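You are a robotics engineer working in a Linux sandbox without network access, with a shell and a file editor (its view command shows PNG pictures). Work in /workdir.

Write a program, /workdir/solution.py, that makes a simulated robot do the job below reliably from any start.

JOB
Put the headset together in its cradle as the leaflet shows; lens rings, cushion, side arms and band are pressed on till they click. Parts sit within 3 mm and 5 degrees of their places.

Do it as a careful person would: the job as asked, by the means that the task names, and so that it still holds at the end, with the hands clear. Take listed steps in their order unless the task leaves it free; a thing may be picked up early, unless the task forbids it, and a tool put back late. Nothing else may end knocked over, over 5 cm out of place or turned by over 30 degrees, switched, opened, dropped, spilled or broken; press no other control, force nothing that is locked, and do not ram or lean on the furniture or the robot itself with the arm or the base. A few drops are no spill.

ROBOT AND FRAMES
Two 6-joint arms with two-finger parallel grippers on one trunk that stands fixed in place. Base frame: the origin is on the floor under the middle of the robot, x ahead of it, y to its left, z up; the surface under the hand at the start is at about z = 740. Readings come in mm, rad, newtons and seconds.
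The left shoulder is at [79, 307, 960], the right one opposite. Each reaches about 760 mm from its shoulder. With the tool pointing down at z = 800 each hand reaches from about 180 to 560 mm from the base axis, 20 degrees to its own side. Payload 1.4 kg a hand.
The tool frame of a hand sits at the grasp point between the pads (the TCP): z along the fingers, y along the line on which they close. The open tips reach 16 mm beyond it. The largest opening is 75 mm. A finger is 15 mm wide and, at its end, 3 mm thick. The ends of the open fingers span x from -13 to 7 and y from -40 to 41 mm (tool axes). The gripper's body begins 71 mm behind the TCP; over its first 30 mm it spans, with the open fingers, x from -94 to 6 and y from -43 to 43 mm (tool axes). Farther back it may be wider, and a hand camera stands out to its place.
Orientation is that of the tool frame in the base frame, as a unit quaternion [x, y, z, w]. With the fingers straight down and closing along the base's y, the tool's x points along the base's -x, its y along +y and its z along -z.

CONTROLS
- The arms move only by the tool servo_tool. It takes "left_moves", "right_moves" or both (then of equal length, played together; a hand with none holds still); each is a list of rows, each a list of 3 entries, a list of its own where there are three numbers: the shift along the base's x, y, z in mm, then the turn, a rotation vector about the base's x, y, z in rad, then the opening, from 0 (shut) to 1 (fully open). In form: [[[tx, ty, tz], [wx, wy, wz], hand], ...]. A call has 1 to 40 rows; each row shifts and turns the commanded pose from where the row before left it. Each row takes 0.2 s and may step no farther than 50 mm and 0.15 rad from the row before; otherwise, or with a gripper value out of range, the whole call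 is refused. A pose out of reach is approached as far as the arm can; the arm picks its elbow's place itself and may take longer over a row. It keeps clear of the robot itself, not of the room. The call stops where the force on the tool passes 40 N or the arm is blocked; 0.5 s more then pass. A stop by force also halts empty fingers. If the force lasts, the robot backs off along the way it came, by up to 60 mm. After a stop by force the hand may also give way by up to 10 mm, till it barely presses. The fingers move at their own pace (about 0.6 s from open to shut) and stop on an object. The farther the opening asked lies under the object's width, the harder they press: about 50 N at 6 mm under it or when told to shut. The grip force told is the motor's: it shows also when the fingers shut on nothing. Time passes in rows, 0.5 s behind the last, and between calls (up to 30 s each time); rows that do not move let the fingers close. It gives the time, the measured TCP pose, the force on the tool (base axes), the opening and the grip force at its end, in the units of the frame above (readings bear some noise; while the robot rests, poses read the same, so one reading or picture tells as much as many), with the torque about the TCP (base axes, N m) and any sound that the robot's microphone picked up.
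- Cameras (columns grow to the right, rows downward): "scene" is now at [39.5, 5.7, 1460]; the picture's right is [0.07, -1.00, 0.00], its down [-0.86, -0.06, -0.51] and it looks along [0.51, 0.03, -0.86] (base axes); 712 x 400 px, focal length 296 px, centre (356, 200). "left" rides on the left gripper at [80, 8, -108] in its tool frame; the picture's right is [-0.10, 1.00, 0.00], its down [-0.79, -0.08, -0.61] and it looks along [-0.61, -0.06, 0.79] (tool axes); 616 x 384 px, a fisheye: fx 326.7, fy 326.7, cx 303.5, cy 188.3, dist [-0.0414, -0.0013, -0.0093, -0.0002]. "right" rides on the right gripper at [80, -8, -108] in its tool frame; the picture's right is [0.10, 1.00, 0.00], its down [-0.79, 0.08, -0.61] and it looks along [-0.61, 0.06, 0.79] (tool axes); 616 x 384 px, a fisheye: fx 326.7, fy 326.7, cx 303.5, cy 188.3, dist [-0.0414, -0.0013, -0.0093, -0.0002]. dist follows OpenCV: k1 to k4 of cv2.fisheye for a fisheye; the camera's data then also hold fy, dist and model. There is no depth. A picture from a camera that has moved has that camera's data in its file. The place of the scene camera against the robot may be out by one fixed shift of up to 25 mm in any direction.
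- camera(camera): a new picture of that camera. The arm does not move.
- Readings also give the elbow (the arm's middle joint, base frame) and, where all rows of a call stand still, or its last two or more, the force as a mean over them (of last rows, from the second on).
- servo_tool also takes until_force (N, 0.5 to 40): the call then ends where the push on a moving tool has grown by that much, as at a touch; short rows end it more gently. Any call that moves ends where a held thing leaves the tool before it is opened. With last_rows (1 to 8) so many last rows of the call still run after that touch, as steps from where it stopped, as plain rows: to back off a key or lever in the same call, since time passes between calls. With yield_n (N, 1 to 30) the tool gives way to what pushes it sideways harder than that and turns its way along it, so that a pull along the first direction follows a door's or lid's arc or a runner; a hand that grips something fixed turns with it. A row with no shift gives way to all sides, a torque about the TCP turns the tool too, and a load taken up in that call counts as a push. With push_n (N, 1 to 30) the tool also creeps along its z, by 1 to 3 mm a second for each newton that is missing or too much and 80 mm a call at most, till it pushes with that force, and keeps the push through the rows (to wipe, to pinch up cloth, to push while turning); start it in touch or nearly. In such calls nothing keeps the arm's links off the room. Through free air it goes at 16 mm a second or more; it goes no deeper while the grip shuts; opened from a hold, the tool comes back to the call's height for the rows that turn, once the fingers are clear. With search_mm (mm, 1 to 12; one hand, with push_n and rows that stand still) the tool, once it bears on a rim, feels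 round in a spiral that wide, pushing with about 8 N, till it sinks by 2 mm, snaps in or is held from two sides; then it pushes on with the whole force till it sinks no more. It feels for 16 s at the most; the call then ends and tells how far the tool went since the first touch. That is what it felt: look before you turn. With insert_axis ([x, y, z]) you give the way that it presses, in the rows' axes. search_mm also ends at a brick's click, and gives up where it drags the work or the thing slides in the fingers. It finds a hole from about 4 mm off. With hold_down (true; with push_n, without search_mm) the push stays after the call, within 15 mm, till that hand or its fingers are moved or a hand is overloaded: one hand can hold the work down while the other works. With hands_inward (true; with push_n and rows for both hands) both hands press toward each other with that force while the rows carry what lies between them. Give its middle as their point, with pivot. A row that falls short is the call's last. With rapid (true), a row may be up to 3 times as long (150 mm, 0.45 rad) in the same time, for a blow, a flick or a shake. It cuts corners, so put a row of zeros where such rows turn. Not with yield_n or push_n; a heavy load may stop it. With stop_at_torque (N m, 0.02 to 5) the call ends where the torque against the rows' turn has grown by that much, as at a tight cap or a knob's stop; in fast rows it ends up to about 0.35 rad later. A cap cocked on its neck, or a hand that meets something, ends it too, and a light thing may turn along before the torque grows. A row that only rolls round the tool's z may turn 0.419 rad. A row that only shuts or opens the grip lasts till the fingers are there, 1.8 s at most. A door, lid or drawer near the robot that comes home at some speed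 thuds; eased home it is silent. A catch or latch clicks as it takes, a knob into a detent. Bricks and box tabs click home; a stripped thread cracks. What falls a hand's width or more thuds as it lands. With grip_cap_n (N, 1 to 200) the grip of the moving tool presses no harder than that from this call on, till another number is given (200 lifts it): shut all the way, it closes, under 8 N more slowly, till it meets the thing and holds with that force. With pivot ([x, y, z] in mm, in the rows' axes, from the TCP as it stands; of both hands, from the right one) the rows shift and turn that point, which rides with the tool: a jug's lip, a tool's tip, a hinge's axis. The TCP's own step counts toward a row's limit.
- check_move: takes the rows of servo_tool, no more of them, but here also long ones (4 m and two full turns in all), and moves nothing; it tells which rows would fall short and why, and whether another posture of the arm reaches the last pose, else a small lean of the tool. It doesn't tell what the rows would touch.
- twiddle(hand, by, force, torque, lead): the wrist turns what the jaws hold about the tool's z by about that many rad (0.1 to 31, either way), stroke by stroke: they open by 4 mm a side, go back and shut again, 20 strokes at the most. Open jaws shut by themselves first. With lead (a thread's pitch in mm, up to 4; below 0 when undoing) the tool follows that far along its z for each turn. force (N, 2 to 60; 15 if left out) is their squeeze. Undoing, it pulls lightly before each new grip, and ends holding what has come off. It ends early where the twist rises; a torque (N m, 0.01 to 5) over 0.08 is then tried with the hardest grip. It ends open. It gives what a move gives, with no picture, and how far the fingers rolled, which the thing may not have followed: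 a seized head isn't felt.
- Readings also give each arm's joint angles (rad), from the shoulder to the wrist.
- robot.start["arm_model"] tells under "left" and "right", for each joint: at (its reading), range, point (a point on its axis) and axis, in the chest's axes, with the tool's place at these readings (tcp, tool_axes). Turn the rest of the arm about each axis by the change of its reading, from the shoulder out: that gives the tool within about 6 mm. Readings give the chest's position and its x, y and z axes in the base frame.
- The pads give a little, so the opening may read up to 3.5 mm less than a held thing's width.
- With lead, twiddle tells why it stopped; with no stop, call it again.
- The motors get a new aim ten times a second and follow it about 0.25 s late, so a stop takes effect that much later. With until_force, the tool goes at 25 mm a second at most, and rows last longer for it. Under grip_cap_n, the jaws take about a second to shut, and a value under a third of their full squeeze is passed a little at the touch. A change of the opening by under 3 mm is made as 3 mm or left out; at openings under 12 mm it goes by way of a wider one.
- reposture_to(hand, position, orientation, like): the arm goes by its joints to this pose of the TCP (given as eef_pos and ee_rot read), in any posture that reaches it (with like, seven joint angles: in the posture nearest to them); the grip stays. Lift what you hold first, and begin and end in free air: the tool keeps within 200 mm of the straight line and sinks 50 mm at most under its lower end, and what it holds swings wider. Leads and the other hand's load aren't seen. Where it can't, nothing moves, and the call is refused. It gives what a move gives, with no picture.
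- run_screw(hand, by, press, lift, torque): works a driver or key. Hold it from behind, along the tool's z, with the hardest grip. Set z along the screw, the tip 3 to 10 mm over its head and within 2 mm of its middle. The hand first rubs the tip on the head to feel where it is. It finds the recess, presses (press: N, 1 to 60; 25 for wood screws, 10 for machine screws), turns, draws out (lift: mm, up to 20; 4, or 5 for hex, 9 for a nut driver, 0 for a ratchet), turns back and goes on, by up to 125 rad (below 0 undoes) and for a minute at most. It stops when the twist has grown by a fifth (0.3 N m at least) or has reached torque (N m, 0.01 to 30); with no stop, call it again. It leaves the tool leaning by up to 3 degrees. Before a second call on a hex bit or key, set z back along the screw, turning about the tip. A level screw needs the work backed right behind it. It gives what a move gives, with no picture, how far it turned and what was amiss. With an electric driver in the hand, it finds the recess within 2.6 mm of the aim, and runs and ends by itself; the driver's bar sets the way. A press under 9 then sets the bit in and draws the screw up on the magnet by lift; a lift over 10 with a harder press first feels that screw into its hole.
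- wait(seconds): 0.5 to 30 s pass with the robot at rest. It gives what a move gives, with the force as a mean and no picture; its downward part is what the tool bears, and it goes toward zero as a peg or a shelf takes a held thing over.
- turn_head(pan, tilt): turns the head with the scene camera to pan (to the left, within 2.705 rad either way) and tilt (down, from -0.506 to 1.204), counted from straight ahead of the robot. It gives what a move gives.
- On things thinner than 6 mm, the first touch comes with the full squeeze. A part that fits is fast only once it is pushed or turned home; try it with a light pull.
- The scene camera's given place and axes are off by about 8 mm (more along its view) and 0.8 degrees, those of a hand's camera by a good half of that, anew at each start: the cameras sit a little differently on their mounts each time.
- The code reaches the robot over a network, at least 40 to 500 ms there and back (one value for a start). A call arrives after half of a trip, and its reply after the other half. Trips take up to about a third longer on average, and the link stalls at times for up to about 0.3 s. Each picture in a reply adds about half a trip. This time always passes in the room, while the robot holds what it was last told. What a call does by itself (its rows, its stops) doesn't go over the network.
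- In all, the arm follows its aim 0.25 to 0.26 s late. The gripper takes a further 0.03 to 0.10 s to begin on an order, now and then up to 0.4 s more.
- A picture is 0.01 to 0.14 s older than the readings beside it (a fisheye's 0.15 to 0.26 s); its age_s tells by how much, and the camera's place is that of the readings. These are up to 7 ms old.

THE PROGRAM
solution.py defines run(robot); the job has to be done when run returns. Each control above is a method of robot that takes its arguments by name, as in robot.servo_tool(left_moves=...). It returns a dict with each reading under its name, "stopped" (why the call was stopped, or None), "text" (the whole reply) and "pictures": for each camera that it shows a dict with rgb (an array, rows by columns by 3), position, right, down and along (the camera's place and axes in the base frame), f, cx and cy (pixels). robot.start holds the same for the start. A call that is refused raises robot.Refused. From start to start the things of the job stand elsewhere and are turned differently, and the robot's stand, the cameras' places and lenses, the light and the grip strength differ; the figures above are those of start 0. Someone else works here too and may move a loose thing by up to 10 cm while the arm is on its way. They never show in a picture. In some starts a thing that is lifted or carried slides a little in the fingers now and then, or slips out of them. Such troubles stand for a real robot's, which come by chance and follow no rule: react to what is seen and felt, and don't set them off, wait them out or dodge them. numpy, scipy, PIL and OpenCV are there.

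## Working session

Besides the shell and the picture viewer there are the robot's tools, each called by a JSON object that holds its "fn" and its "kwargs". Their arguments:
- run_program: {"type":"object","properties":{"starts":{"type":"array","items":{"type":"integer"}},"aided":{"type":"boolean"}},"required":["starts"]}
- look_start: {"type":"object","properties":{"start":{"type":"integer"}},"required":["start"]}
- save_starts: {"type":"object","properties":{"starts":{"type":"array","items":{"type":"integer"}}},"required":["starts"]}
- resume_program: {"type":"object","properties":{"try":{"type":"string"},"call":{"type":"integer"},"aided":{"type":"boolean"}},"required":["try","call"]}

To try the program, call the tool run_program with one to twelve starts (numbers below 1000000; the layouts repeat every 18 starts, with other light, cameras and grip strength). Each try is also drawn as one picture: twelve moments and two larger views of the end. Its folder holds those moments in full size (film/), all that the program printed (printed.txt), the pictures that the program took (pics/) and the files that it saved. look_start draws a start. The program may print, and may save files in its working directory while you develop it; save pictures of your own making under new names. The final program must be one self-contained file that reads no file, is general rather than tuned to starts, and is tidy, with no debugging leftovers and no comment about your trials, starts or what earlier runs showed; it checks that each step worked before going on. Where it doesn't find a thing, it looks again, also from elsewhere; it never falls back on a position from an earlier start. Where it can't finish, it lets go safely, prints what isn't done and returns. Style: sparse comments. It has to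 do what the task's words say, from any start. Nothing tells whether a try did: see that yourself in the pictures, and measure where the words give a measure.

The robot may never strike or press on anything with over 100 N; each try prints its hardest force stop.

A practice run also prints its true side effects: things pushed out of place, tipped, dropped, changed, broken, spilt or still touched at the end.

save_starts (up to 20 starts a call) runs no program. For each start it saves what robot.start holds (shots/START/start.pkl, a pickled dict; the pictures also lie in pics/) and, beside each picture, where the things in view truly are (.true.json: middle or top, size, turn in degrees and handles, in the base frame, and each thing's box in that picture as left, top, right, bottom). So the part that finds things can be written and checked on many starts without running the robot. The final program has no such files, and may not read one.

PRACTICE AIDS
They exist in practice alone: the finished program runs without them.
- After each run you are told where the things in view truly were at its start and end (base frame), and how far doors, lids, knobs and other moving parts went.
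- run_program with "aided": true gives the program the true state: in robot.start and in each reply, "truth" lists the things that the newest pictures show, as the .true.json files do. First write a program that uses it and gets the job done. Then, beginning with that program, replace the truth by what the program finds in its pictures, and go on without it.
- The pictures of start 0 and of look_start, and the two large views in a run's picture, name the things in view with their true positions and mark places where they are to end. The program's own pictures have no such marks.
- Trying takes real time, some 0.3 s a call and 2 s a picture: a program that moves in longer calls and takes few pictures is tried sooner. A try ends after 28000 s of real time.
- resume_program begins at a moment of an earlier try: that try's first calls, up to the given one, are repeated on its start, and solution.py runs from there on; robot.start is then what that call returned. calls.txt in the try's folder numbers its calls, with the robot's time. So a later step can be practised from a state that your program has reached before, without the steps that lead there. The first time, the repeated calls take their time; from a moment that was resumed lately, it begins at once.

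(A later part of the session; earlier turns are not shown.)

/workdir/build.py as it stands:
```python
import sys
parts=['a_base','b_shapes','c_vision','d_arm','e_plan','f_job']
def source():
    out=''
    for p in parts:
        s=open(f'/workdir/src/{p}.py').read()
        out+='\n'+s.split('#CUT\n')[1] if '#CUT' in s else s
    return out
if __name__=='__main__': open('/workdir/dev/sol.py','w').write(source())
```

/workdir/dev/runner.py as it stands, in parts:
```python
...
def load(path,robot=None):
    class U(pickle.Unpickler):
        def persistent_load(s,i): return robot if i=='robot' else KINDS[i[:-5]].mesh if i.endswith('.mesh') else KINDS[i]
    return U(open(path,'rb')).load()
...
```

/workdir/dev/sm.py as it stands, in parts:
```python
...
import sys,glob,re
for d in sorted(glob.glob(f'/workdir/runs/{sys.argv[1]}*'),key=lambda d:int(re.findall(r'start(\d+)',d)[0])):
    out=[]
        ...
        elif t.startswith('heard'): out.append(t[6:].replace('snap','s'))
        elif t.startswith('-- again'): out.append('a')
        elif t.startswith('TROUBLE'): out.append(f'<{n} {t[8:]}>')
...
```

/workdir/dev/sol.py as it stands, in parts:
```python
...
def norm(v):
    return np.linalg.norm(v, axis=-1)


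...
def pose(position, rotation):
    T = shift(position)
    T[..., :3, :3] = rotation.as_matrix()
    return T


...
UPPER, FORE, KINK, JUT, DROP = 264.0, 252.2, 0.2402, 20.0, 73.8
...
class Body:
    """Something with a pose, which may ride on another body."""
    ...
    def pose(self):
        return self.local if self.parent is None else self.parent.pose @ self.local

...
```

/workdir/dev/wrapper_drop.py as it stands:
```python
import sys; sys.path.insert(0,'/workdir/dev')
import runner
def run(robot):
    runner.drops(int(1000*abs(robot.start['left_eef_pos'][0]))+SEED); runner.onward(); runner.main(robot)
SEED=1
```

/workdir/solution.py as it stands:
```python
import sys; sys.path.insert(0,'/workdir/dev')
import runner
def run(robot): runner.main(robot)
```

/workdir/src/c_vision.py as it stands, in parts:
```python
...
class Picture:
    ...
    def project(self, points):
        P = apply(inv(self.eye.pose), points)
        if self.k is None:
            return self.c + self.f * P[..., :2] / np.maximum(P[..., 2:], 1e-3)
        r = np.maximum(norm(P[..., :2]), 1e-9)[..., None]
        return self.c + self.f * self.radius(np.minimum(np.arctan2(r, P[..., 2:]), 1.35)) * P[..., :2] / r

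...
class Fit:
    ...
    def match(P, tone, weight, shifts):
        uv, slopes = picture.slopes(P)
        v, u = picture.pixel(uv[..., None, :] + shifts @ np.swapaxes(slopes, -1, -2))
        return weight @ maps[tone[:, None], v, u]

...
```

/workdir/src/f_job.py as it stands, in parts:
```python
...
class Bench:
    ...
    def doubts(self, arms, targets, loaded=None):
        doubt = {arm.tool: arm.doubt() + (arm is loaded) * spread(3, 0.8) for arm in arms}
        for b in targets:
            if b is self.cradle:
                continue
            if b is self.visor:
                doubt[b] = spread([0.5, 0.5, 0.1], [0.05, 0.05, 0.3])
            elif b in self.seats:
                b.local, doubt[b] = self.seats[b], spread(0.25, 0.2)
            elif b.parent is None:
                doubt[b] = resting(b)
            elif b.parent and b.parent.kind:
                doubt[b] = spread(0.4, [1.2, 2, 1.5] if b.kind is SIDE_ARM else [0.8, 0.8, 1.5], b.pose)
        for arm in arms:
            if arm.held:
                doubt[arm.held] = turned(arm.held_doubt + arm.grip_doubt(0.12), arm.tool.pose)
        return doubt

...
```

View /workdir/pics/s.png

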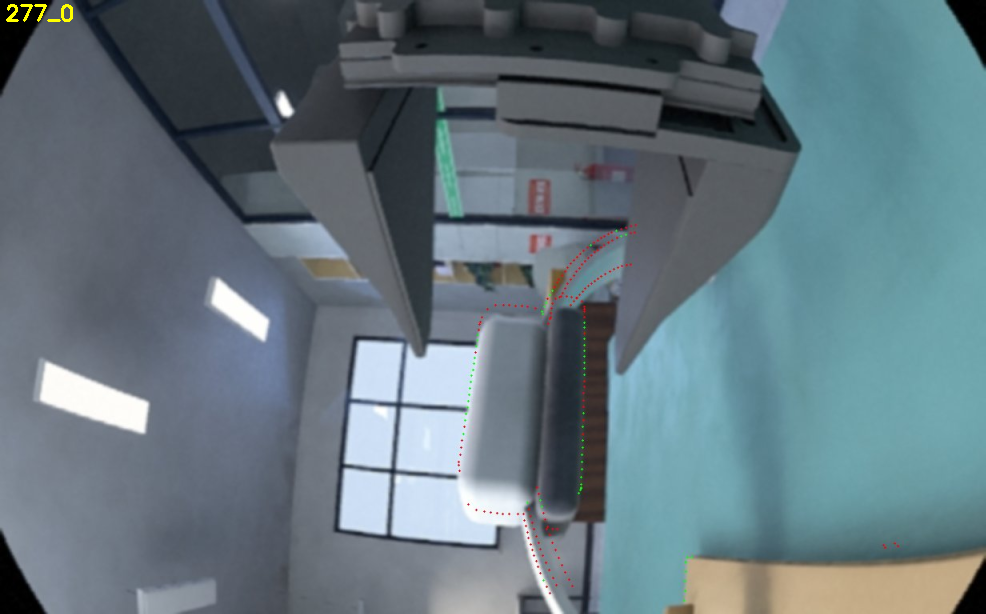

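```bash
cd /workdir && sed -i 's/\[1.2, 2, 1.5\] if b.kind is SIDE_ARM/[1.3, 2.8, 1.5] if b.kind is SIDE_ARM/' src/f_job.py && python3 build.py && cp dev/wrapper_drop.py solution.py && sed -i "s/        elif t.startswith('-- again')/        elif t.startswith('DROP'): out.append('DROP'+re.sub(r'\\\\.\\\\d*','',re.search(r'\\\\[.*\\\\]',t)[0]).replace('  ',' '))\n        elif t.startswith('-- again')/" dev/sm.py && grep -n DROP dev/sm.py; timeout 500 python3 dev/fake.py 3 && tail -3 runs/fake3/notes.txt
```

```text
13:        elif t.startswith('DROP'): out.append('DROP'+re.sub(r'\.\d*','',re.search(r'\[.*\]',t)[0]).replace('  ',' '))
no free way for the right arm
The headset is together.
[218]    lean 0 0.50 [0.02 0.11 0.82 0.09 0.01 0.05] [-0.5, 0.2, 0.4]
[220]   opened [-0.  0. -0.  0. -0. -0.]
[223] end 92s real, 92s cpu
```

{"fn": "run_program", "kwargs": {"starts": [1,2,3,4,5,6,7,9,11,12,15,17]}}

```text
start 1: the program ran to its end; ended at 732 s after 324 calls; force stops 0; side effects: none; picture: runs/024_start1/film.png
truly, at the start (base frame, mm): spacer frame middle [351.0, -53.0, 746.0], turned -92.0 degrees; lens ring middle [621.0, -135.0, 747.0], turned -32.0 degrees; side arm middle [460.0, -229.0, 807.0], turned 12.0 degrees; lens ring middle [355.0, -296.0, 747.0], turned -76.0 degrees; side arm middle [504.0, -219.0, 807.0], turned 12.0 degrees; face cushion middle [455.0, 264.0, 754.0], turned -122.0 degrees; battery band middle [437.0, -428.0, 798.0], turned 29.0 degrees; headset visor middle [500.0, -30.0, 783.0], turned -90.0 degrees; slotted block middle [482.0, -224.0, 752.0], turned 12.0 degrees; band rest middle [523.0, -415.0, 751.0], turned 8.0 degrees
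truly, at the end (base frame, mm): spacer frame middle [500.0, -29.0, 813.0], turned -90.0 degrees; lens ring middle [485.0, -14.0, 807.0], turned 11.0 degrees; side arm middle [460.0, -229.0, 807.0], turned 11.0 degrees; lens ring middle [434.0, -202.0, 761.0], turned -97.0 degrees; side arm middle [504.0, -219.0, 807.0], turned 12.0 degrees; face cushion middle [455.0, 264.0, 754.0], turned -122.0 degrees; battery band middle [437.0, -428.0, 798.0], turned 29.0 degrees
the lens ring was let go
the lens ring was let go
the lens ring was not found
the lens ring was not found
the spacer was let go
the spacer would not go on
no place to leave the spacer
no place to leave the spacer
the spacer was not found
the spacer was not found
Not put on: lens ring, lens ring, spacer, cushion, side arm, side arm, band

start 2: the program ran to its end; ended at 681 s after 247 calls; force stops 0; side effects: none; picture: runs/024_start2/film.png
truly, at the start (base frame, mm): spacer frame middle [568.0, 189.0, 746.0], turned -175.0 degrees; lens ring middle [360.0, 39.0, 747.0], turned 110.0 degrees; side arm middle [358.0, -235.0, 807.0], turned 23.0 degrees; lens ring middle [561.0, -260.0, 747.0], turned -85.0 degrees; side arm middle [400.0, -217.0, 807.0], turned 23.0 degrees; face cushion middle [572.0, 365.0, 754.0], turned -1.0 degrees; battery band middle [511.0, -438.0, 794.0], turned 88.0 degrees; slotted block middle [379.0, -226.0, 752.0], turned 23.0 degrees; band rest middle [540.0, -377.0, 751.0], turned 20.0 degrees; headset visor middle [500.0, 20.0, 783.0], turned -90.0 degrees
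truly, at the end (base frame, mm): spacer frame middle [528.0, 138.0, 780.0], turned -150.0 degrees; lens ring middle [510.0, 52.0, 802.0], turned 137.0 degrees; side arm middle [358.0, -235.0, 807.0], turned 23.0 degrees; lens ring middle [536.0, -116.0, 754.0], turned -65.0 degrees; side arm middle [400.0, -217.0, 807.0], turned 23.0 degrees; face cushion middle [572.0, 365.0, 754.0], turned -1.0 degrees; battery band middle [511.0, -438.0, 794.0], turned 88.0 degrees
the lens ring is no longer where it was
the lens ring was let go
the lens ring was let go
the lens ring was not found
the lens ring is no longer where it was
the lens ring was not found
the spacer was let go
the spacer was not found
the spacer was not found
Not put on: lens ring, spacer, cushion, side arm, side arm, band

start 3: the program ran to its end; ended at 676 s after 287 calls; force stops 0; side effects: none; picture: runs/024_start3/film.png
truly, at the start (base frame, mm): spacer frame middle [377.0, 256.0, 746.0], turned 10.0 degrees; lens ring middle [360.0, 43.0, 747.0], turned -122.0 degrees; side arm middle [482.0, -81.0, 807.0], turned 1.0 degrees; lens ring middle [353.0, -172.0, 747.0], turned 175.0 degrees; side arm middle [527.0, -80.0, 807.0], turned 1.0 degrees; face cushion middle [398.0, 457.0, 754.0], turned 59.0 degrees; battery band middle [596.0, -338.0, 794.0], turned 83.0 degrees; slotted block middle [505.0, -81.0, 752.0], turned 1.0 degrees; band rest middle [512.0, -286.0, 751.0], turned -1.0 degrees; headset visor middle [500.0, 70.0, 783.0], turned -90.0 degrees
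truly, at the end (base frame, mm): spacer frame middle [432.0, 184.0, 777.0], turned -31.0 degrees; lens ring middle [575.0, 124.0, 763.0], turned -150.0 degrees; side arm middle [482.0, -81.0, 807.0], turned 1.0 degrees; lens ring middle [509.0, 103.0, 802.0], turned 115.0 degrees; side arm middle [527.0, -80.0, 807.0], turned 1.0 degrees; face cushion middle [398.0, 457.0, 754.0], turned 59.0 degrees; battery band middle [596.0, -338.0, 794.0], turned 83.0 degrees
the lens ring was let go
the lens ring is no longer where it was
the lens ring was let go
the lens ring was not found
the lens ring was not found
the spacer was let go
the spacer was not found
the spacer was not found
Not put on: lens ring, spacer, cushion, side arm, side arm, band

start 4: the program ran to its end; ended at 1508 s after 653 calls; force stops 1, the hardest at 40 N; side effects: none; picture: runs/024_start4/film.png
truly, at the start (base frame, mm): spacer frame middle [383.0, 305.0, 746.0], turned -161.0 degrees; lens ring middle [384.0, 25.0, 747.0], turned 126.0 degrees; side arm middle [470.0, -130.0, 807.0], turned -40.0 degrees; lens ring middle [643.0, -197.0, 747.0], turned 0.0 degrees; side arm middle [505.0, -158.0, 807.0], turned -40.0 degrees; face cushion middle [517.0, 444.0, 754.0], turned 1.0 degrees; battery band middle [602.0, -368.0, 798.0], turned 173.0 degrees; headset visor middle [500.0, 70.0, 783.0], turned -90.0 degrees; slotted block middle [487.0, -144.0, 752.0], turned -40.0 degrees
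truly, at the end (base frame, mm): spacer frame middle [500.0, 71.0, 800.0], turned -90.0 degrees; lens ring middle [510.0, 103.0, 802.0], turned -10.0 degrees; side arm middle [500.0, 165.0, 832.0], turned -91.0 degrees; lens ring middle [569.0, -69.0, 753.0], turned 41.0 degrees; side arm middle [453.0, -15.0, 814.0], turned -83.0 degrees; face cushion middle [501.0, 71.0, 820.0], turned -90.0 degrees; battery band middle [602.0, -368.0, 798.0], turned 173.0 degrees
the lens ring was let go
the lens ring was let go
the lens ring was not found
the lens ring was not found
the spacer was let go
the cushion was let go
the cushion did not click
the side arm would not go on
the side arm could not be made out in the hand
the side arm is stuck
the side arm is stuck
the side arm was not found
the side arm was not found
Not put on: lens ring, side arm, band

start 5: the program ran to its end; ended at 1103 s after 603 calls; force stops 0; side effects: none; picture: runs/024_start5/film.png
truly, at the start (base frame, mm): spacer frame middle [357.0, 230.0, 746.0], turned -83.0 degrees; lens ring middle [403.0, -11.0, 747.0], turned 5.0 degrees; side arm middle [462.0, -159.0, 807.0], turned -1.0 degrees; lens ring middle [518.0, -25.0, 747.0], turned 179.0 degrees; side arm middle [507.0, -159.0, 807.0], turned -1.0 degrees; face cushion middle [396.0, 526.0, 754.0], turned 90.0 degrees; battery band middle [433.0, -320.0, 798.0], turned -148.0 degrees; band rest middle [461.0, -265.0, 751.0], turned 10.0 degrees; slotted block middle [485.0, -159.0, 752.0], turned -1.0 degrees; headset visor middle [500.0, 120.0, 783.0], turned -90.0 degrees
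truly, at the end (base frame, mm): spacer frame middle [500.0, 120.0, 800.0], turned -90.0 degrees; lens ring middle [510.0, 152.0, 802.0], turned 25.0 degrees; side arm middle [462.0, -159.0, 807.0], turned -1.0 degrees; lens ring middle [510.0, 88.0, 808.0], turned 48.0 degrees; side arm middle [507.0, -159.0, 807.0], turned -1.0 degrees; face cushion middle [396.0, 526.0, 754.0], turned 90.0 degrees; battery band middle [433.0, -320.0, 798.0], turned -148.0 degrees
the lens ring was let go
the lens ring was let go
the lens ring would not go on
the lens ring would not go on
no place to leave the lens ring
no place to leave the lens ring
the lens ring would not go on
no place to leave the lens ring
no place to leave the lens ring
no way to take the lens ring
the lens ring was not found
the lens ring was not found
the spacer was let go
the spacer was not found
the spacer was not found
Not put on: lens ring, spacer, cushion, side arm, side arm, band

start 6: the program ran to its end; ended at 1363 s after 533 calls; force stops 2, the hardest at 40 N; side effects: none; picture: runs/024_start6/film.png
truly, at the start (base frame, mm): spacer frame middle [474.0, 222.0, 746.0], turned -4.0 degrees; lens ring middle [303.0, -174.0, 747.0], turned 89.0 degrees; side arm middle [474.0, -168.0, 807.0], turned 31.0 degrees; lens ring middle [399.0, 57.0, 747.0], turned 131.0 degrees; side arm middle [513.0, -145.0, 807.0], turned 31.0 degrees; face cushion middle [398.0, 390.0, 754.0], turned -111.0 degrees; battery band middle [459.0, -422.0, 798.0], turned -29.0 degrees; headset visor middle [500.0, 20.0, 783.0], turned -90.0 degrees; band rest middle [392.0, -365.0, 751.0], turned 2.0 degrees; slotted block middle [494.0, -156.0, 752.0], turned 31.0 degrees; leaflet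 middle [693.0, -2.0, 873.0], turned -92.0 degrees
truly, at the end (base frame, mm): spacer frame middle [499.0, 21.0, 800.0], turned -89.0 degrees; lens ring middle [587.0, 30.0, 763.0], turned 99.0 degrees; side arm middle [498.0, 115.0, 832.0], turned 92.0 degrees; lens ring middle [408.0, 134.0, 754.0], turned 47.0 degrees; side arm middle [501.0, -155.0, 768.0], turned 97.0 degrees; face cushion middle [500.0, 207.0, 760.0], turned -93.0 degrees; battery band middle [459.0, -422.0, 798.0], turned -29.0 degrees; band rest middle [392.0, -365.0, 751.0], turned 2.0 degrees
the lens ring was let go
the lens ring was let go
the lens ring could not be made out in the hand
the lens ring is stuck
the lens ring is stuck
the lens ring was not found
the lens ring was not found
the spacer was let go
the cushion was let go
the cushion was not found
the cushion was not found
the side arm was let go
the side arm was not found
no way to take the side arm
the side arm was not found
Not put on: lens ring, lens ring, cushion, side arm, band

start 7: the program ran to its end; ended at 1569 s after 946 calls; force stops 0; side effects: none; picture: runs/024_start7/film.png
truly, at the start (base frame, mm): spacer frame middle [459.0, 309.0, 746.0], turned 1.0 degrees; lens ring middle [369.0, -2.0, 747.0], turned 7.0 degrees; side arm middle [576.0, -66.0, 807.0], turned 13.0 degrees; lens ring middle [502.0, -25.0, 747.0], turned -96.0 degrees; side arm middle [620.0, -56.0, 807.0], turned 13.0 degrees; face cushion middle [401.0, 487.0, 754.0], turned 8.0 degrees; battery band middle [382.0, -345.0, 798.0], turned -146.0 degrees; band rest middle [402.0, -290.0, 751.0], turned 8.0 degrees; headset visor middle [500.0, 120.0, 783.0], turned -90.0 degrees; slotted block middle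 [598.0, -61.0, 752.0], turned 13.0 degrees
truly, at the end (base frame, mm): spacer frame middle [466.0, 316.0, 746.0], turned 0.0 degrees; lens ring middle [467.0, 96.0, 801.0], turned -2.0 degrees; side arm middle [576.0, -66.0, 807.0], turned 13.0 degrees; lens ring middle [505.0, 151.0, 809.0], turned 39.0 degrees; side arm middle [620.0, -56.0, 807.0], turned 13.0 degrees; face cushion middle [401.0, 487.0, 754.0], turned 8.0 degrees; battery band middle [382.0, -345.0, 798.0], turned -146.0 degrees
the lens ring was let go
the lens ring was let go
the lens ring would not go on
no place to leave the lens ring
no place to leave the lens ring
the lens ring was not found
the lens ring was not found
the spacer was let go
the spacer would not go on
the spacer would not go on
the spacer would not go on
the spacer would not go on
the spacer would not go on
Not put on: lens ring, lens ring, spacer, cushion, side arm, side arm, band

start 9: the program ran to its end; ended at 618 s after 260 calls; force stops 0; side effects: none; picture: runs/024_start9/film.png
truly, at the start (base frame, mm): spacer frame middle [345.0, 161.0, 746.0], turned 166.0 degrees; lens ring middle [600.0, -138.0, 747.0], turned 68.0 degrees; side arm middle [562.0, -4.0, 807.0], turned 18.0 degrees; lens ring middle [481.0, -16.0, 747.0], turned -96.0 degrees; side arm middle [605.0, 9.0, 807.0], turned 18.0 degrees; face cushion middle [380.0, 583.0, 754.0], turned -76.0 degrees; battery band middle [442.0, -251.0, 798.0], turned -15.0 degrees; band rest middle [508.0, -249.0, 751.0], turned -5.0 degrees; headset visor middle [500.0, 170.0, 783.0], turned -90.0 degrees; slotted block middle [584.0, 3.0, 752.0], turned 18.0 degrees
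truly, at the end (base frame, mm): spacer frame middle [499.0, 171.0, 800.0], turned -89.0 degrees; lens ring middle [510.0, 139.0, 802.0], turned 120.0 degrees; side arm middle [516.0, 197.0, 829.0], turned -179.0 degrees; lens ring middle [509.0, 203.0, 802.0], turned -92.0 degrees; side arm middle [656.0, 13.0, 744.0], turned -72.0 degrees; face cushion middle [500.0, 171.0, 820.0], turned -89.0 degrees; battery band middle [442.0, -251.0, 798.0], turned -15.0 degrees
the lens ring was let go
the lens ring was let go
the spacer was let go
the cushion was let go
the side arm was let go
the side arm was let go
no way to take the side arm
no way to take the side arm
no way to take the side arm
no way to take the side arm
no way to take the side arm
no way to take the side arm
no way to take the side arm
Not put on: side arm, side arm, band

start 11: the program ran to its end; ended at 484 s after 208 calls; force stops 0; side effects: none; picture: runs/024_start11/film.png
truly, at the start (base frame, mm): spacer frame middle [359.0, 318.0, 746.0], turned -119.0 degrees; lens ring middle [334.0, -116.0, 747.0], turned -20.0 degrees; side arm middle [476.0, -5.0, 807.0], turned -28.0 degrees; lens ring middle [360.0, 102.0, 747.0], turned 158.0 degrees; side arm middle [516.0, -27.0, 807.0], turned -28.0 degrees; face cushion middle [559.0, 422.0, 754.0], turned 12.0 degrees; battery band middle [505.0, -285.0, 798.0], turned 81.0 degrees; headset visor middle [500.0, 170.0, 783.0], turned -90.0 degrees; slotted block middle [496.0, -16.0, 752.0], turned -28.0 degrees; band rest middle [561.0, -235.0, 751.0], turned -29.0 degrees
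truly, at the end (base frame, mm): spacer frame middle [487.0, 196.0, 811.0], turned -95.0 degrees; lens ring middle [486.0, 144.0, 807.0], turned -40.0 degrees; side arm middle [476.0, -5.0, 807.0], turned -28.0 degrees; lens ring middle [510.0, 202.0, 802.0], turned 178.0 degrees; side arm middle [516.0, -27.0, 807.0], turned -28.0 degrees; face cushion middle [559.0, 422.0, 754.0], turned 12.0 degrees; battery band middle [505.0, -285.0, 798.0], turned 81.0 degrees
the lens ring was let go
the lens ring was let go
the lens ring was not found
the lens ring was not found
the spacer was let go
the spacer was not found
the spacer was not found
Not put on: lens ring, spacer, cushion, side arm, side arm, band

start 12: the program ran to its end; ended at 1624 s after 864 calls; force stops 0; side effects: none; picture: runs/024_start12/film.png
truly, at the start (base frame, mm): spacer frame middle [444.0, 273.0, 746.0], turned -177.0 degrees; lens ring middle [309.0, -36.0, 747.0], turned -104.0 degrees; side arm middle [363.0, -221.0, 807.0], turned 11.0 degrees; lens ring middle [492.0, -90.0, 747.0], turned 127.0 degrees; side arm middle [407.0, -212.0, 807.0], turned 11.0 degrees; face cushion middle [362.0, 450.0, 754.0], turned 175.0 degrees; battery band middle [589.0, -352.0, 794.0], turned -126.0 degrees; slotted block middle [385.0, -217.0, 752.0], turned 11.0 degrees; band rest middle [480.0, -305.0, 751.0], turned 0.0 degrees
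truly, at the end (base frame, mm): spacer frame middle [367.0, 213.0, 746.0], turned 61.0 degrees; lens ring middle [462.0, 67.0, 801.0], turned -104.0 degrees; side arm middle [363.0, -221.0, 807.0], turned 11.0 degrees; lens ring middle [509.0, 101.0, 802.0], turned 150.0 degrees; side arm middle [407.0, -212.0, 807.0], turned 11.0 degrees; face cushion middle [362.0, 450.0, 754.0], turned 175.0 degrees; battery band middle [589.0, -352.0, 794.0], turned -126.0 degrees
the lens ring was let go
the lens ring was let go
the lens ring was not found
the lens ring was not found
the spacer was let go
the spacer would not go on
the spacer would not go on
the spacer would not go on
the spacer would not go on
the spacer would not go on
Not put on: lens ring, spacer, cushion, side arm, side arm, band

start 15: the program ran to its end; ended at 755 s after 338 calls; force stops 0; side effects: none; picture: runs/024_start15/film.png
truly, at the start (base frame, mm): spacer frame middle [370.0, 372.0, 746.0], turned -175.0 degrees; lens ring middle [333.0, 193.0, 747.0], turned 153.0 degrees; side arm middle [496.0, -71.0, 807.0], turned 12.0 degrees; lens ring middle [365.0, -26.0, 747.0], turned 84.0 degrees; side arm middle [540.0, -62.0, 807.0], turned 12.0 degrees; face cushion middle [396.0, 540.0, 754.0], turned -139.0 degrees; battery band middle [560.0, -268.0, 798.0], turned 149.0 degrees; headset visor middle [500.0, 170.0, 783.0], turned -90.0 degrees; slotted block middle [518.0, -66.0, 752.0], turned 12.0 degrees; band rest middle [529.0, -192.0, 751.0], turned 2.0 degrees; leaflet middle [714.0, 165.0, 873.0], turned -83.0 degrees
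truly, at the end (base frame, mm): spacer frame middle [499.0, 170.0, 800.0], turned -90.0 degrees; lens ring middle [509.0, 202.0, 802.0], turned -175.0 degrees; side arm middle [456.0, 122.0, 810.0], turned 177.0 degrees; lens ring middle [509.0, 138.0, 802.0], turned -176.0 degrees; side arm middle [499.0, 264.0, 832.0], turned 89.0 degrees; face cushion middle [442.0, 295.0, 760.0], turned -132.0 degrees; battery band middle [560.0, -268.0, 798.0], turned 149.0 degrees
the lens ring was let go
the lens ring was let go
the spacer was let go
the cushion was let go
the cushion was not found
the cushion was not found
the side arm slipped out of the fingers
the side arm was not found
the side arm was not found
Not put on: cushion, side arm, band

start 17: the program ran to its end; ended at 597 s after 209 calls; force stops 0; side effects: none; picture: runs/024_start17/film.png
truly, at the start (base frame, mm): spacer frame middle [369.0, 193.0, 746.0], turned 83.0 degrees; lens ring middle [354.0, -97.0, 747.0], turned 66.0 degrees; side arm middle [471.0, -132.0, 807.0], turned 21.0 degrees; lens ring middle [603.0, -77.0, 747.0], turned 2.0 degrees; side arm middle [513.0, -116.0, 807.0], turned 21.0 degrees; face cushion middle [467.0, 413.0, 754.0], turned 14.0 degrees; battery band middle [394.0, -383.0, 794.0], turned -171.0 degrees; band rest middle [396.0, -325.0, 751.0], turned 26.0 degrees; slotted block middle [492.0, -124.0, 752.0], turned 21.0 degrees; headset visor middle [500.0, 70.0, 783.0], turned -90.0 degrees
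truly, at the end (base frame, mm): spacer frame middle [388.0, 208.0, 752.0], turned 17.0 degrees; lens ring middle [496.0, 104.0, 807.0], turned 68.0 degrees; side arm middle [471.0, -132.0, 807.0], turned 21.0 degrees; lens ring middle [568.0, -54.0, 755.0], turned -162.0 degrees; side arm middle [513.0, -116.0, 807.0], turned 21.0 degrees; face cushion middle [467.0, 413.0, 754.0], turned 14.0 degrees; battery band middle [394.0, -383.0, 794.0], turned -171.0 degrees
the lens ring was let go
the lens ring was let go
the lens ring was not found
the lens ring was not found
the spacer was let go
the spacer was not found
the spacer was not found
Not put on: lens ring, lens ring, spacer, cushion, side arm, side arm, band
```

```bash
cd /workdir; python3 dev/sm.py 024 | sed -e 's/ the lens ring//g' -e 's/ the side arm//g' -e 's/ the spacer//g' -e 's/<[0-9]* *[a-z ]*was let go>//g' | cut -c1-420; ls runs/024_start1/pics | head -8; ls runs/024_start1/pics | wc -l; cat dev/raw.py; head -c 600 runs/024_start1/pics/$(ls runs/024_start1/pics | grep json | sed -n 10p)
```

```text
1: |24 leR9 DROP[504  4 835]  |40 leR6 DROP[ 420 -168  936]  <82 was not found> <111 was not found> |114 spR25 DROP[348 -50 800]  |128 spR28 a a a a a a <261 would not go on> <262 no place to leave> <263 no place to leave> <294 was not found> <323 was not found> END324
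2: |24 leL6 <27 is no longer where it was> moved89 |36 leL0 DROP[315 118 788]  |50 leL9 s |80 leR7 DROP[517 -69 841 ]  moved33 <128 was not found> |133 leR10 <136 is no longer where it was> <172 was not found> |174 spL26 DROP[505 133 855]  <218 was not found> <246 was not found> END247
3: |24 leL8 DROP[443 -0 877]  |39 leL6 <42 is no longer where it was> moved124 |44 leL9 DROP[509 116 826]  moved169 |67 leL5 a a a !b s a !b !b <185 was not found> moved108 <216 was not found> |218 spL1 DROP[432 178 851]  <258 was not found> <286 was not found> END287
4: |24 leL6 DROP[383 37 829 ]  |40 leL1 s |73 leR9 DROP[503 17 856]  moved115 <130 was not found> <171 was not found> |173 spL25 DROP[448 215 834]  moved37 |190 spL1 |225 cuL1 DROP[517 437 770]  |238 cuL4 <268 the cushion did not click> s |299 siL62 DROP[ 470 -135 776] slid24mm/2d@317 a a a a a a <434 would not go on> a |474 siL24 s |511 siR24 DROP[ 498 -162 777 ] a !b !b slid35mm/22d@557 <567 could not be made out i
5: |24 leL6 DROP[407 -12 773]  |38 leL1 s |68 leL7 DROP[459 -6 959]  moved27 |85 leR10 a a a a a a <190 would not go on> |204 leL1 a a a a a a <321 would not go on> <322 no place to leave> <323 no place to leave> moved154 |330 leL10 a a a a a a <459 would not go on> <460 no place to leave> <461 no place to leave> moved104 <466 no way to take> <495 was not found> <524 was not found> |526 spL24 DROP[505 119 820]  <574 
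6: |24 leR7 DROP[482 -16 848]  |41 leL7 DROP[481 56 846]  moved188 |63 leL7 a a a !f a !b !b <150 could not be made out in the hand> <158 is stuck> <166 is stuck> !f moved164 <212 was not found> <255 was not found> |257 spL1 DROP[441 211 820]  |272 spL4 |303 cuL1 DROP[464 81 881]  moved75 <351 the cushion was not found> <385 the cushion was not found> |387 siL26 DROP[ 450 -164 772] slid16mm/1d@411 a s |452 siR62 DROP
7: moved137 |24 leR10 DROP[495 60 859]  |41 leL5 DROP[495 134 828]  moved116 |58 leL9 a a a a a a <179 would not go on> <180 no place to leave> <181 no place to leave> <212 was not found> <240 was not found> |242 spL1 DROP[451 270 849]  |257 spL98 a a a a a a <386 would not go on> |397 spL0 a a a a a a <514 would not go on> |525 spL1 a a a a a a <650 would not go on> |661 spL1 a a a a a a <792 would not go on> |803 s
9: |24 leL8 DROP[463 20 840]  |40 leL5 s |68 leR11 DROP[585 -89 974]  moved33 |83 leR11 s |112 spL24 DROP[388 188 850]  moved56 |128 spL27 |159 cuL0 DROP[441 521 843]  moved63 |173 cuL24 s |207 siL23 DROP[464 282 893]  |222 siR63 DROP[551 46 820]  moved281 <247 no way to take> <249 no way to take> <251 no way to take> <253 no way to take> <255 no way to take> <257 no way to take> <259 no way to take> END260
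11: |24 leL2 DROP[353 110 785]  |38 leL5 s |67 leL7 DROP[498 135 837 ]  <108 was not found> <136 was not found> |138 spL24 DROP[487 165 831]  <179 was not found> <207 was not found> END208
12: |24 leL6 DROP[501 120 870 ]  |39 leR9 DROP[493 16 886]  moved174 |62 leL6 s <117 was not found> <145 was not found> |147 spL26 DROP[443 284 795]  |161 spL106 a a a a a a <293 would not go on> |304 spL98 a a a a a a <436 would not go on> |447 spL98 a a a a a a <577 would not go on> |588 spL98 a a a a a a <715 would not go on> |726 spL98 a a a a a a <853 would not go on> END864
15: |24 leL5 DROP[466 148 852]  |38 leL2 DROP[329 199 775]  |51 leL5 s moved193 |80 leL2 s |107 spL24 DROP[365 367 800]  |123 spL27 |157 cuL24 DROP[474 230 870]  <200 the cushion was not found> <228 the cushion was not found> |230 siL24 DROP[537 -57 776] slid21mm/1d@246 s |268 siL24 DROP[484 -54 789] <279 slipped out of the fingers> <309 was not found> <337 was not found> END338
17: |24 leL6 DROP[504 108 826]  |40 leR10 DROP[ 572 -31 1126 ]  <85 was not found> <113 was not found> |115 spL16 DROP[390 214 859]  <169 was not found> <208 was not found> END209
000_left.json
000_left.png
000_right.json
000_right.png
000_scene.json
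000_scene.png
006_scene.json
006_scene.png
252
# raw.py RUN scale cols call_idx[:x0,y0,x1,y1] ... : raw pictures out of the study dumps
import sys,glob; sys.path.insert(0,'/workdir/dev')
from runner import *
run=glob.glob(f'/workdir/runs/{sys.argv[1]}*')[0]; sc=float(sys.argv[2]); cols=int(sys.argv[3]); ims=[]
for n in sys.argv[4:]:
    n,*crop=n.split(':'); c,i=map(int,n.split('_'))
    im=load(f'{run}/st/{c:03d}.pkl')[2][0][i].data['rgb'][::-1,::-1,::-1]
    if crop: x0,y0,x1,y1=map(int,crop[0].split(',')); im=im[y0:y1,x0:x1]
    im=cv2.resize(np.ascontiguousarray(im),None,fx=sc,fy=sc,interpolation=cv2.INTER_CUBIC); cv2.putText(im,n,(5,20),0,0.7,(0,255,255),2); ims.append(im)
H=max(i.shape[0] for i in ims); W=max(i.shape[1] for i in ims)
S=np.zeros((H*((len(ims)+cols-1)//cols),W*cols,3),np.uint8)
for i,im in enumerate(ims): S[i//cols*H:i//cols*H+im.shape[0],i%cols*W:i%cols*W+im.shape[1]]=im
cv2.imwrite('/workdir/pics/s.png',S)
{"position": [333.4, -122.7, 1013.7], "right": [-0.203, 0.9484, 0.2435], "down": [0.6014, -0.0755, 0.7954], "along": [0.7727, 0.308, -0.555], "f": 326.7, "cx": 303.5, "cy": 188.3, "fy": 326.7, "dist": [-0.0414, -0.0013, -0.0093, -0.0002], "model": "fisheye", "age_s": 0.235}
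```

```bash
cd /workdir && cat > dev/dropsheet.py <<'E'
# dropsheet.py PREFIX kindregex : first hand picture after each drop, cropped round where the part was let go
import sys,glob,re,json; sys.path.insert(0,'/workdir/dev')
from runner import *
ims=[]
for d in sorted(glob.glob(f'/workdir/runs/{sys.argv[1]}*'),key=lambda d:int(re.findall(r'start(\d+)',d)[0])):
    for l in open(d+'/notes.txt'):
        if (k:=re.match(r'\[(\d+)\] DROP ('+sys.argv[2]+r')[a-z ]*\[(.*)\]',l)):
            n=int(k[1]); p=np.array([float(x) for x in k[3].split()]); p[2]=770
            fs=[f for f in sorted(glob.glob(d+'/pics/*.png')) if int(f.split('/')[-1][:3])>n and 'scene' not in f]
            f=fs[0]; j=json.load(open(f[:-3]+'json')); j['rgb']=cv2.imread(f)
            pic=Picture(j,Body(None,pose(j['position'],Rotation.from_matrix(np.c_[j['right'],j['down'],j['along']]))))
            u,v=np.clip(pic.project(p),[170,130],[616-170,384-130]).astype(int)
            im=np.ascontiguousarray(j['rgb'][v-130:v+130,u-170:u+170][::-1,::-1]); im=cv2.resize(im,None,fx=0.76,fy=0.76,interpolation=cv2.INTER_AREA)
            cv2.putText(im,d.split('start')[1]+'@'+str(n),(3,16),0,0.55,(0,255,255),2); ims.append(im)
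cols=6; H,W=ims[0].shape[:2]
S=np.zeros((H*((len(ims)+cols-1)//cols),W*cols,3),np.uint8)
for i,im in enumerate(ims): S[i//cols*H:i//cols*H+H,i%cols*W:i%cols*W+W]=im
cv2.imwrite('/workdir/pics/s.png',S)
E
python3 dev/dropsheet.py 024 'lens'; cp pics/s.png pics/s1.png; python3 dev/dropsheet.py 024 'spac|cush|side'
```

```text
(no output)
```

View /workdir/pics/s1.png

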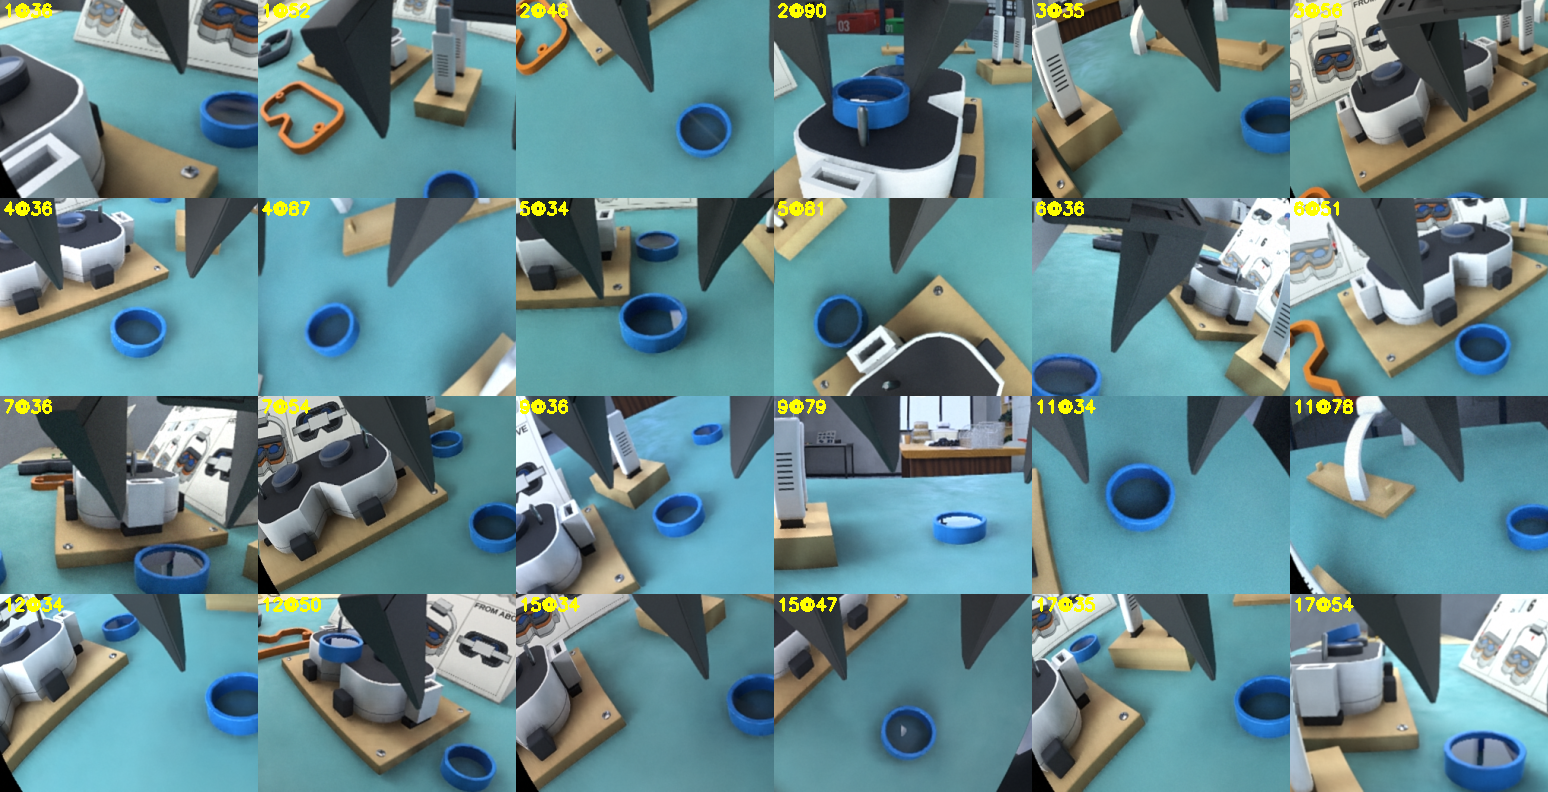

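View /workdir/pics/s.png

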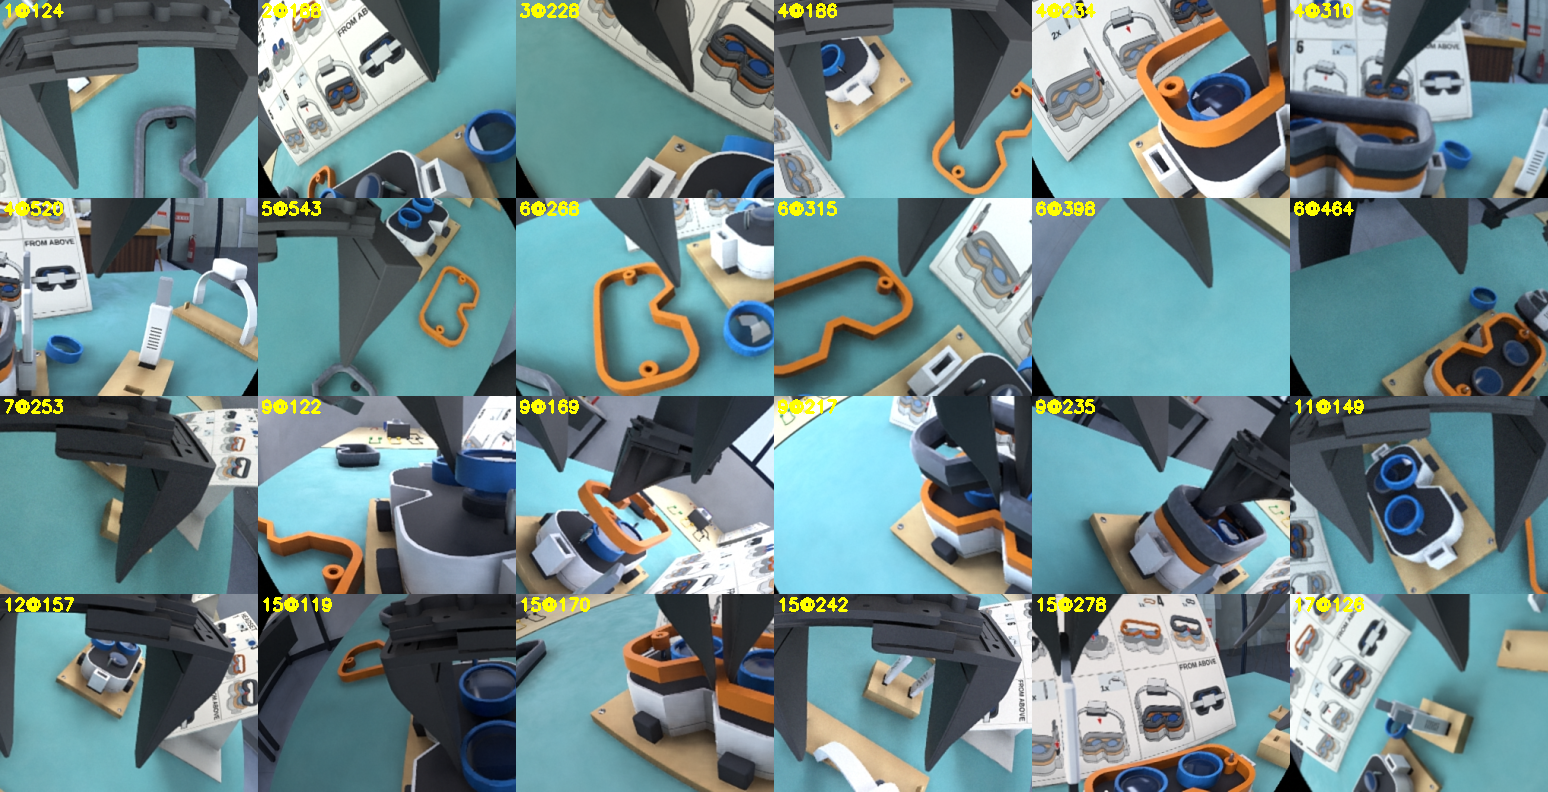

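```bash
cd /workdir && cat > dev/crop.py <<'E'
# crop.py kindname size RUN:call ... : crops round the loose part nearest to the view, out of the study dumps
import sys,glob; sys.path.insert(0,'/workdir/dev')
from runner import *
ims=[]; h=int(sys.argv[2])
for a in sys.argv[3:]:
    run,c=a.split(':'); job,name,args,k=load(f'/workdir/runs/{run}/st/{int(c):03d}.pkl')
    for p in args[0]:
        parts=[b for b in job.things if b.kind.name.startswith(sys.argv[1]) and b not in job.seats]
        b=min(parts,key=lambda b:norm(b.middle-args[1][0].tool.pose[:3,3]))
        u,v=np.clip(p.project(b.middle),h,p.size-h).astype(int)
        im=cv2.resize(np.ascontiguousarray(p.data['rgb'][v-h:v+h,u-h:u+h][::-1,::-1,::-1]),(256,256),interpolation=cv2.INTER_CUBIC)
        cv2.putText(im,a.split('start')[1],(3,16),0,0.55,(0,255,255),2); ims.append(im)
cols=6; H,W=ims[0].shape[:2]
S=np.zeros((H*((len(ims)+cols-1)//cols),W*cols,3),np.uint8)
for i,im in enumerate(ims): S[i//cols*H:i//cols*H+H,i%cols*W:i%cols*W+W]=im
cv2.imwrite('/workdir/pics/s.png',S)
E
for r in 5 7 3 6; do ls runs/024_start$r/st | head -22 | tail -16 | tr '\n' ' ' | sed 's/.pkl//g'; echo; done;  python3 dev/crop.py lens 75 024_start5:68 024_start5:71 024_start5:85 024_start5:88 024_start5:204 024_start5:207 024_start7:41 024_start7:44 024_start7:58 024_start7:61 024_start3:67 024_start3:70 024_start6:63 024_start6:66 024_start4:40 024_start4:43 024_start9:83 024_start9:86
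```

```text
024 027 038 041 049 055 062 068 071 085 089 098 101 107 110 113 
024 028 041 044 058 061 071 075 080 083 086 089 093 098 101 104 
024 027 039 042 044 047 067 070 080 086 094 100 108 114 122 128 
024 027 041 044 063 067 077 082 090 096 104 110 118 124 132 137 Traceback (most recent call last):
  File "/workdir/dev/crop.py", line 6, in <module>
    run,c=a.split(':'); job,name,args,k=load(f'/workdir/runs/{run}/st/{int(c):03d}.pkl')
                                        ~~~~^^^^^^^^^^^^^^^^^^^^^^^^^^^^^^^^^^^^^^^^^^^^
  File "/workdir/dev/runner.py", line 32, in load
    return U(open(path,'rb')).load()
             ~~~~^^^^^^^^^^^
FileNotFoundError: [Errno 2] No such file or directory: '/workdir/runs/024_start5/st/088.pkl'
```

View /workdir/pics/s.png

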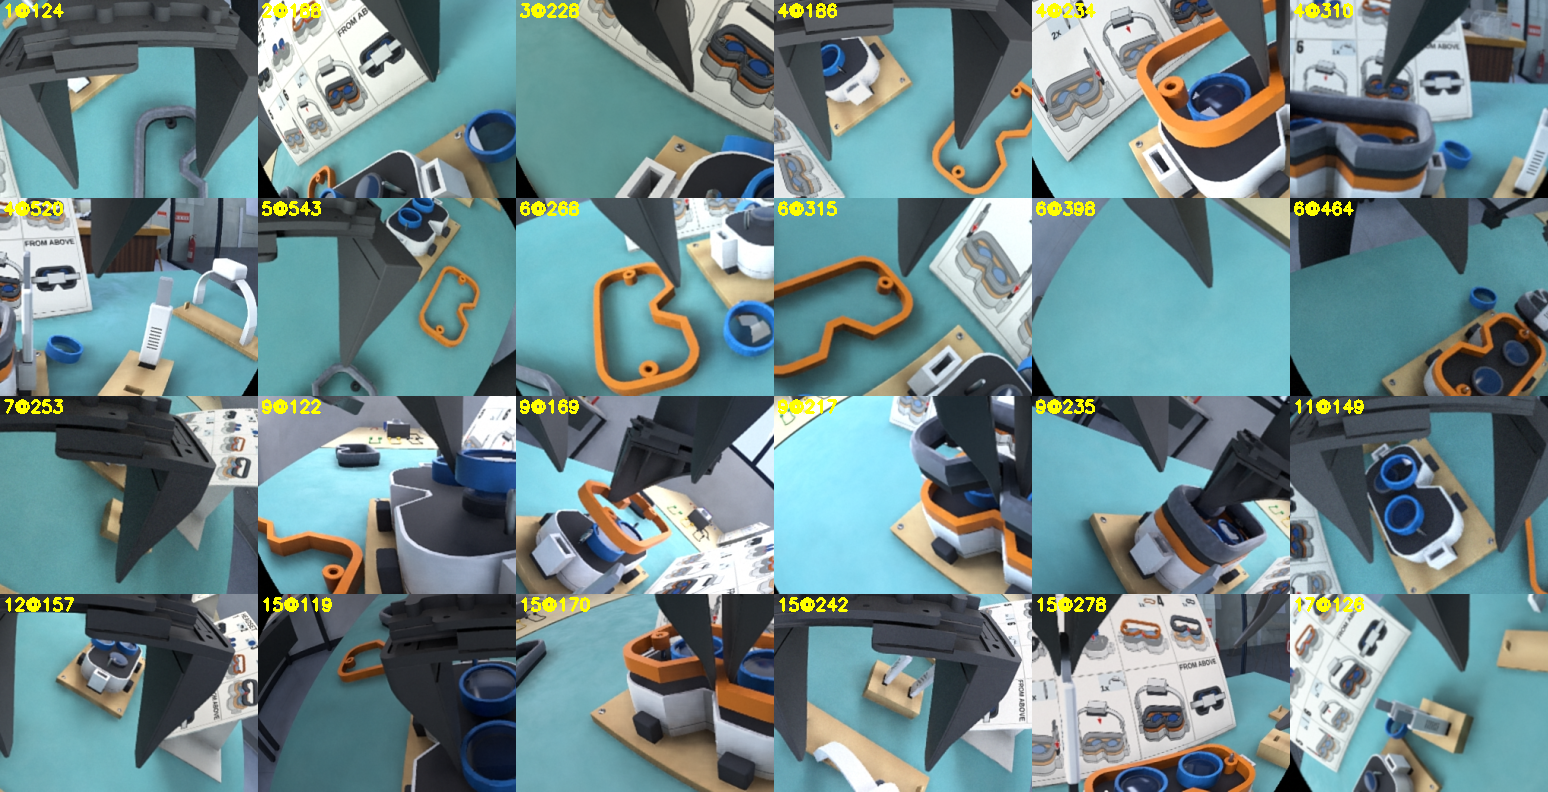

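```bash
cd /workdir && python3 dev/crop.py lens 70 024_start5:68 024_start5:71 024_start5:85 024_start5:89 024_start7:41 024_start7:44 024_start7:58 024_start7:61 024_start3:67 024_start3:70 024_start6:63 024_start6:67
```

```text
(no output)
```

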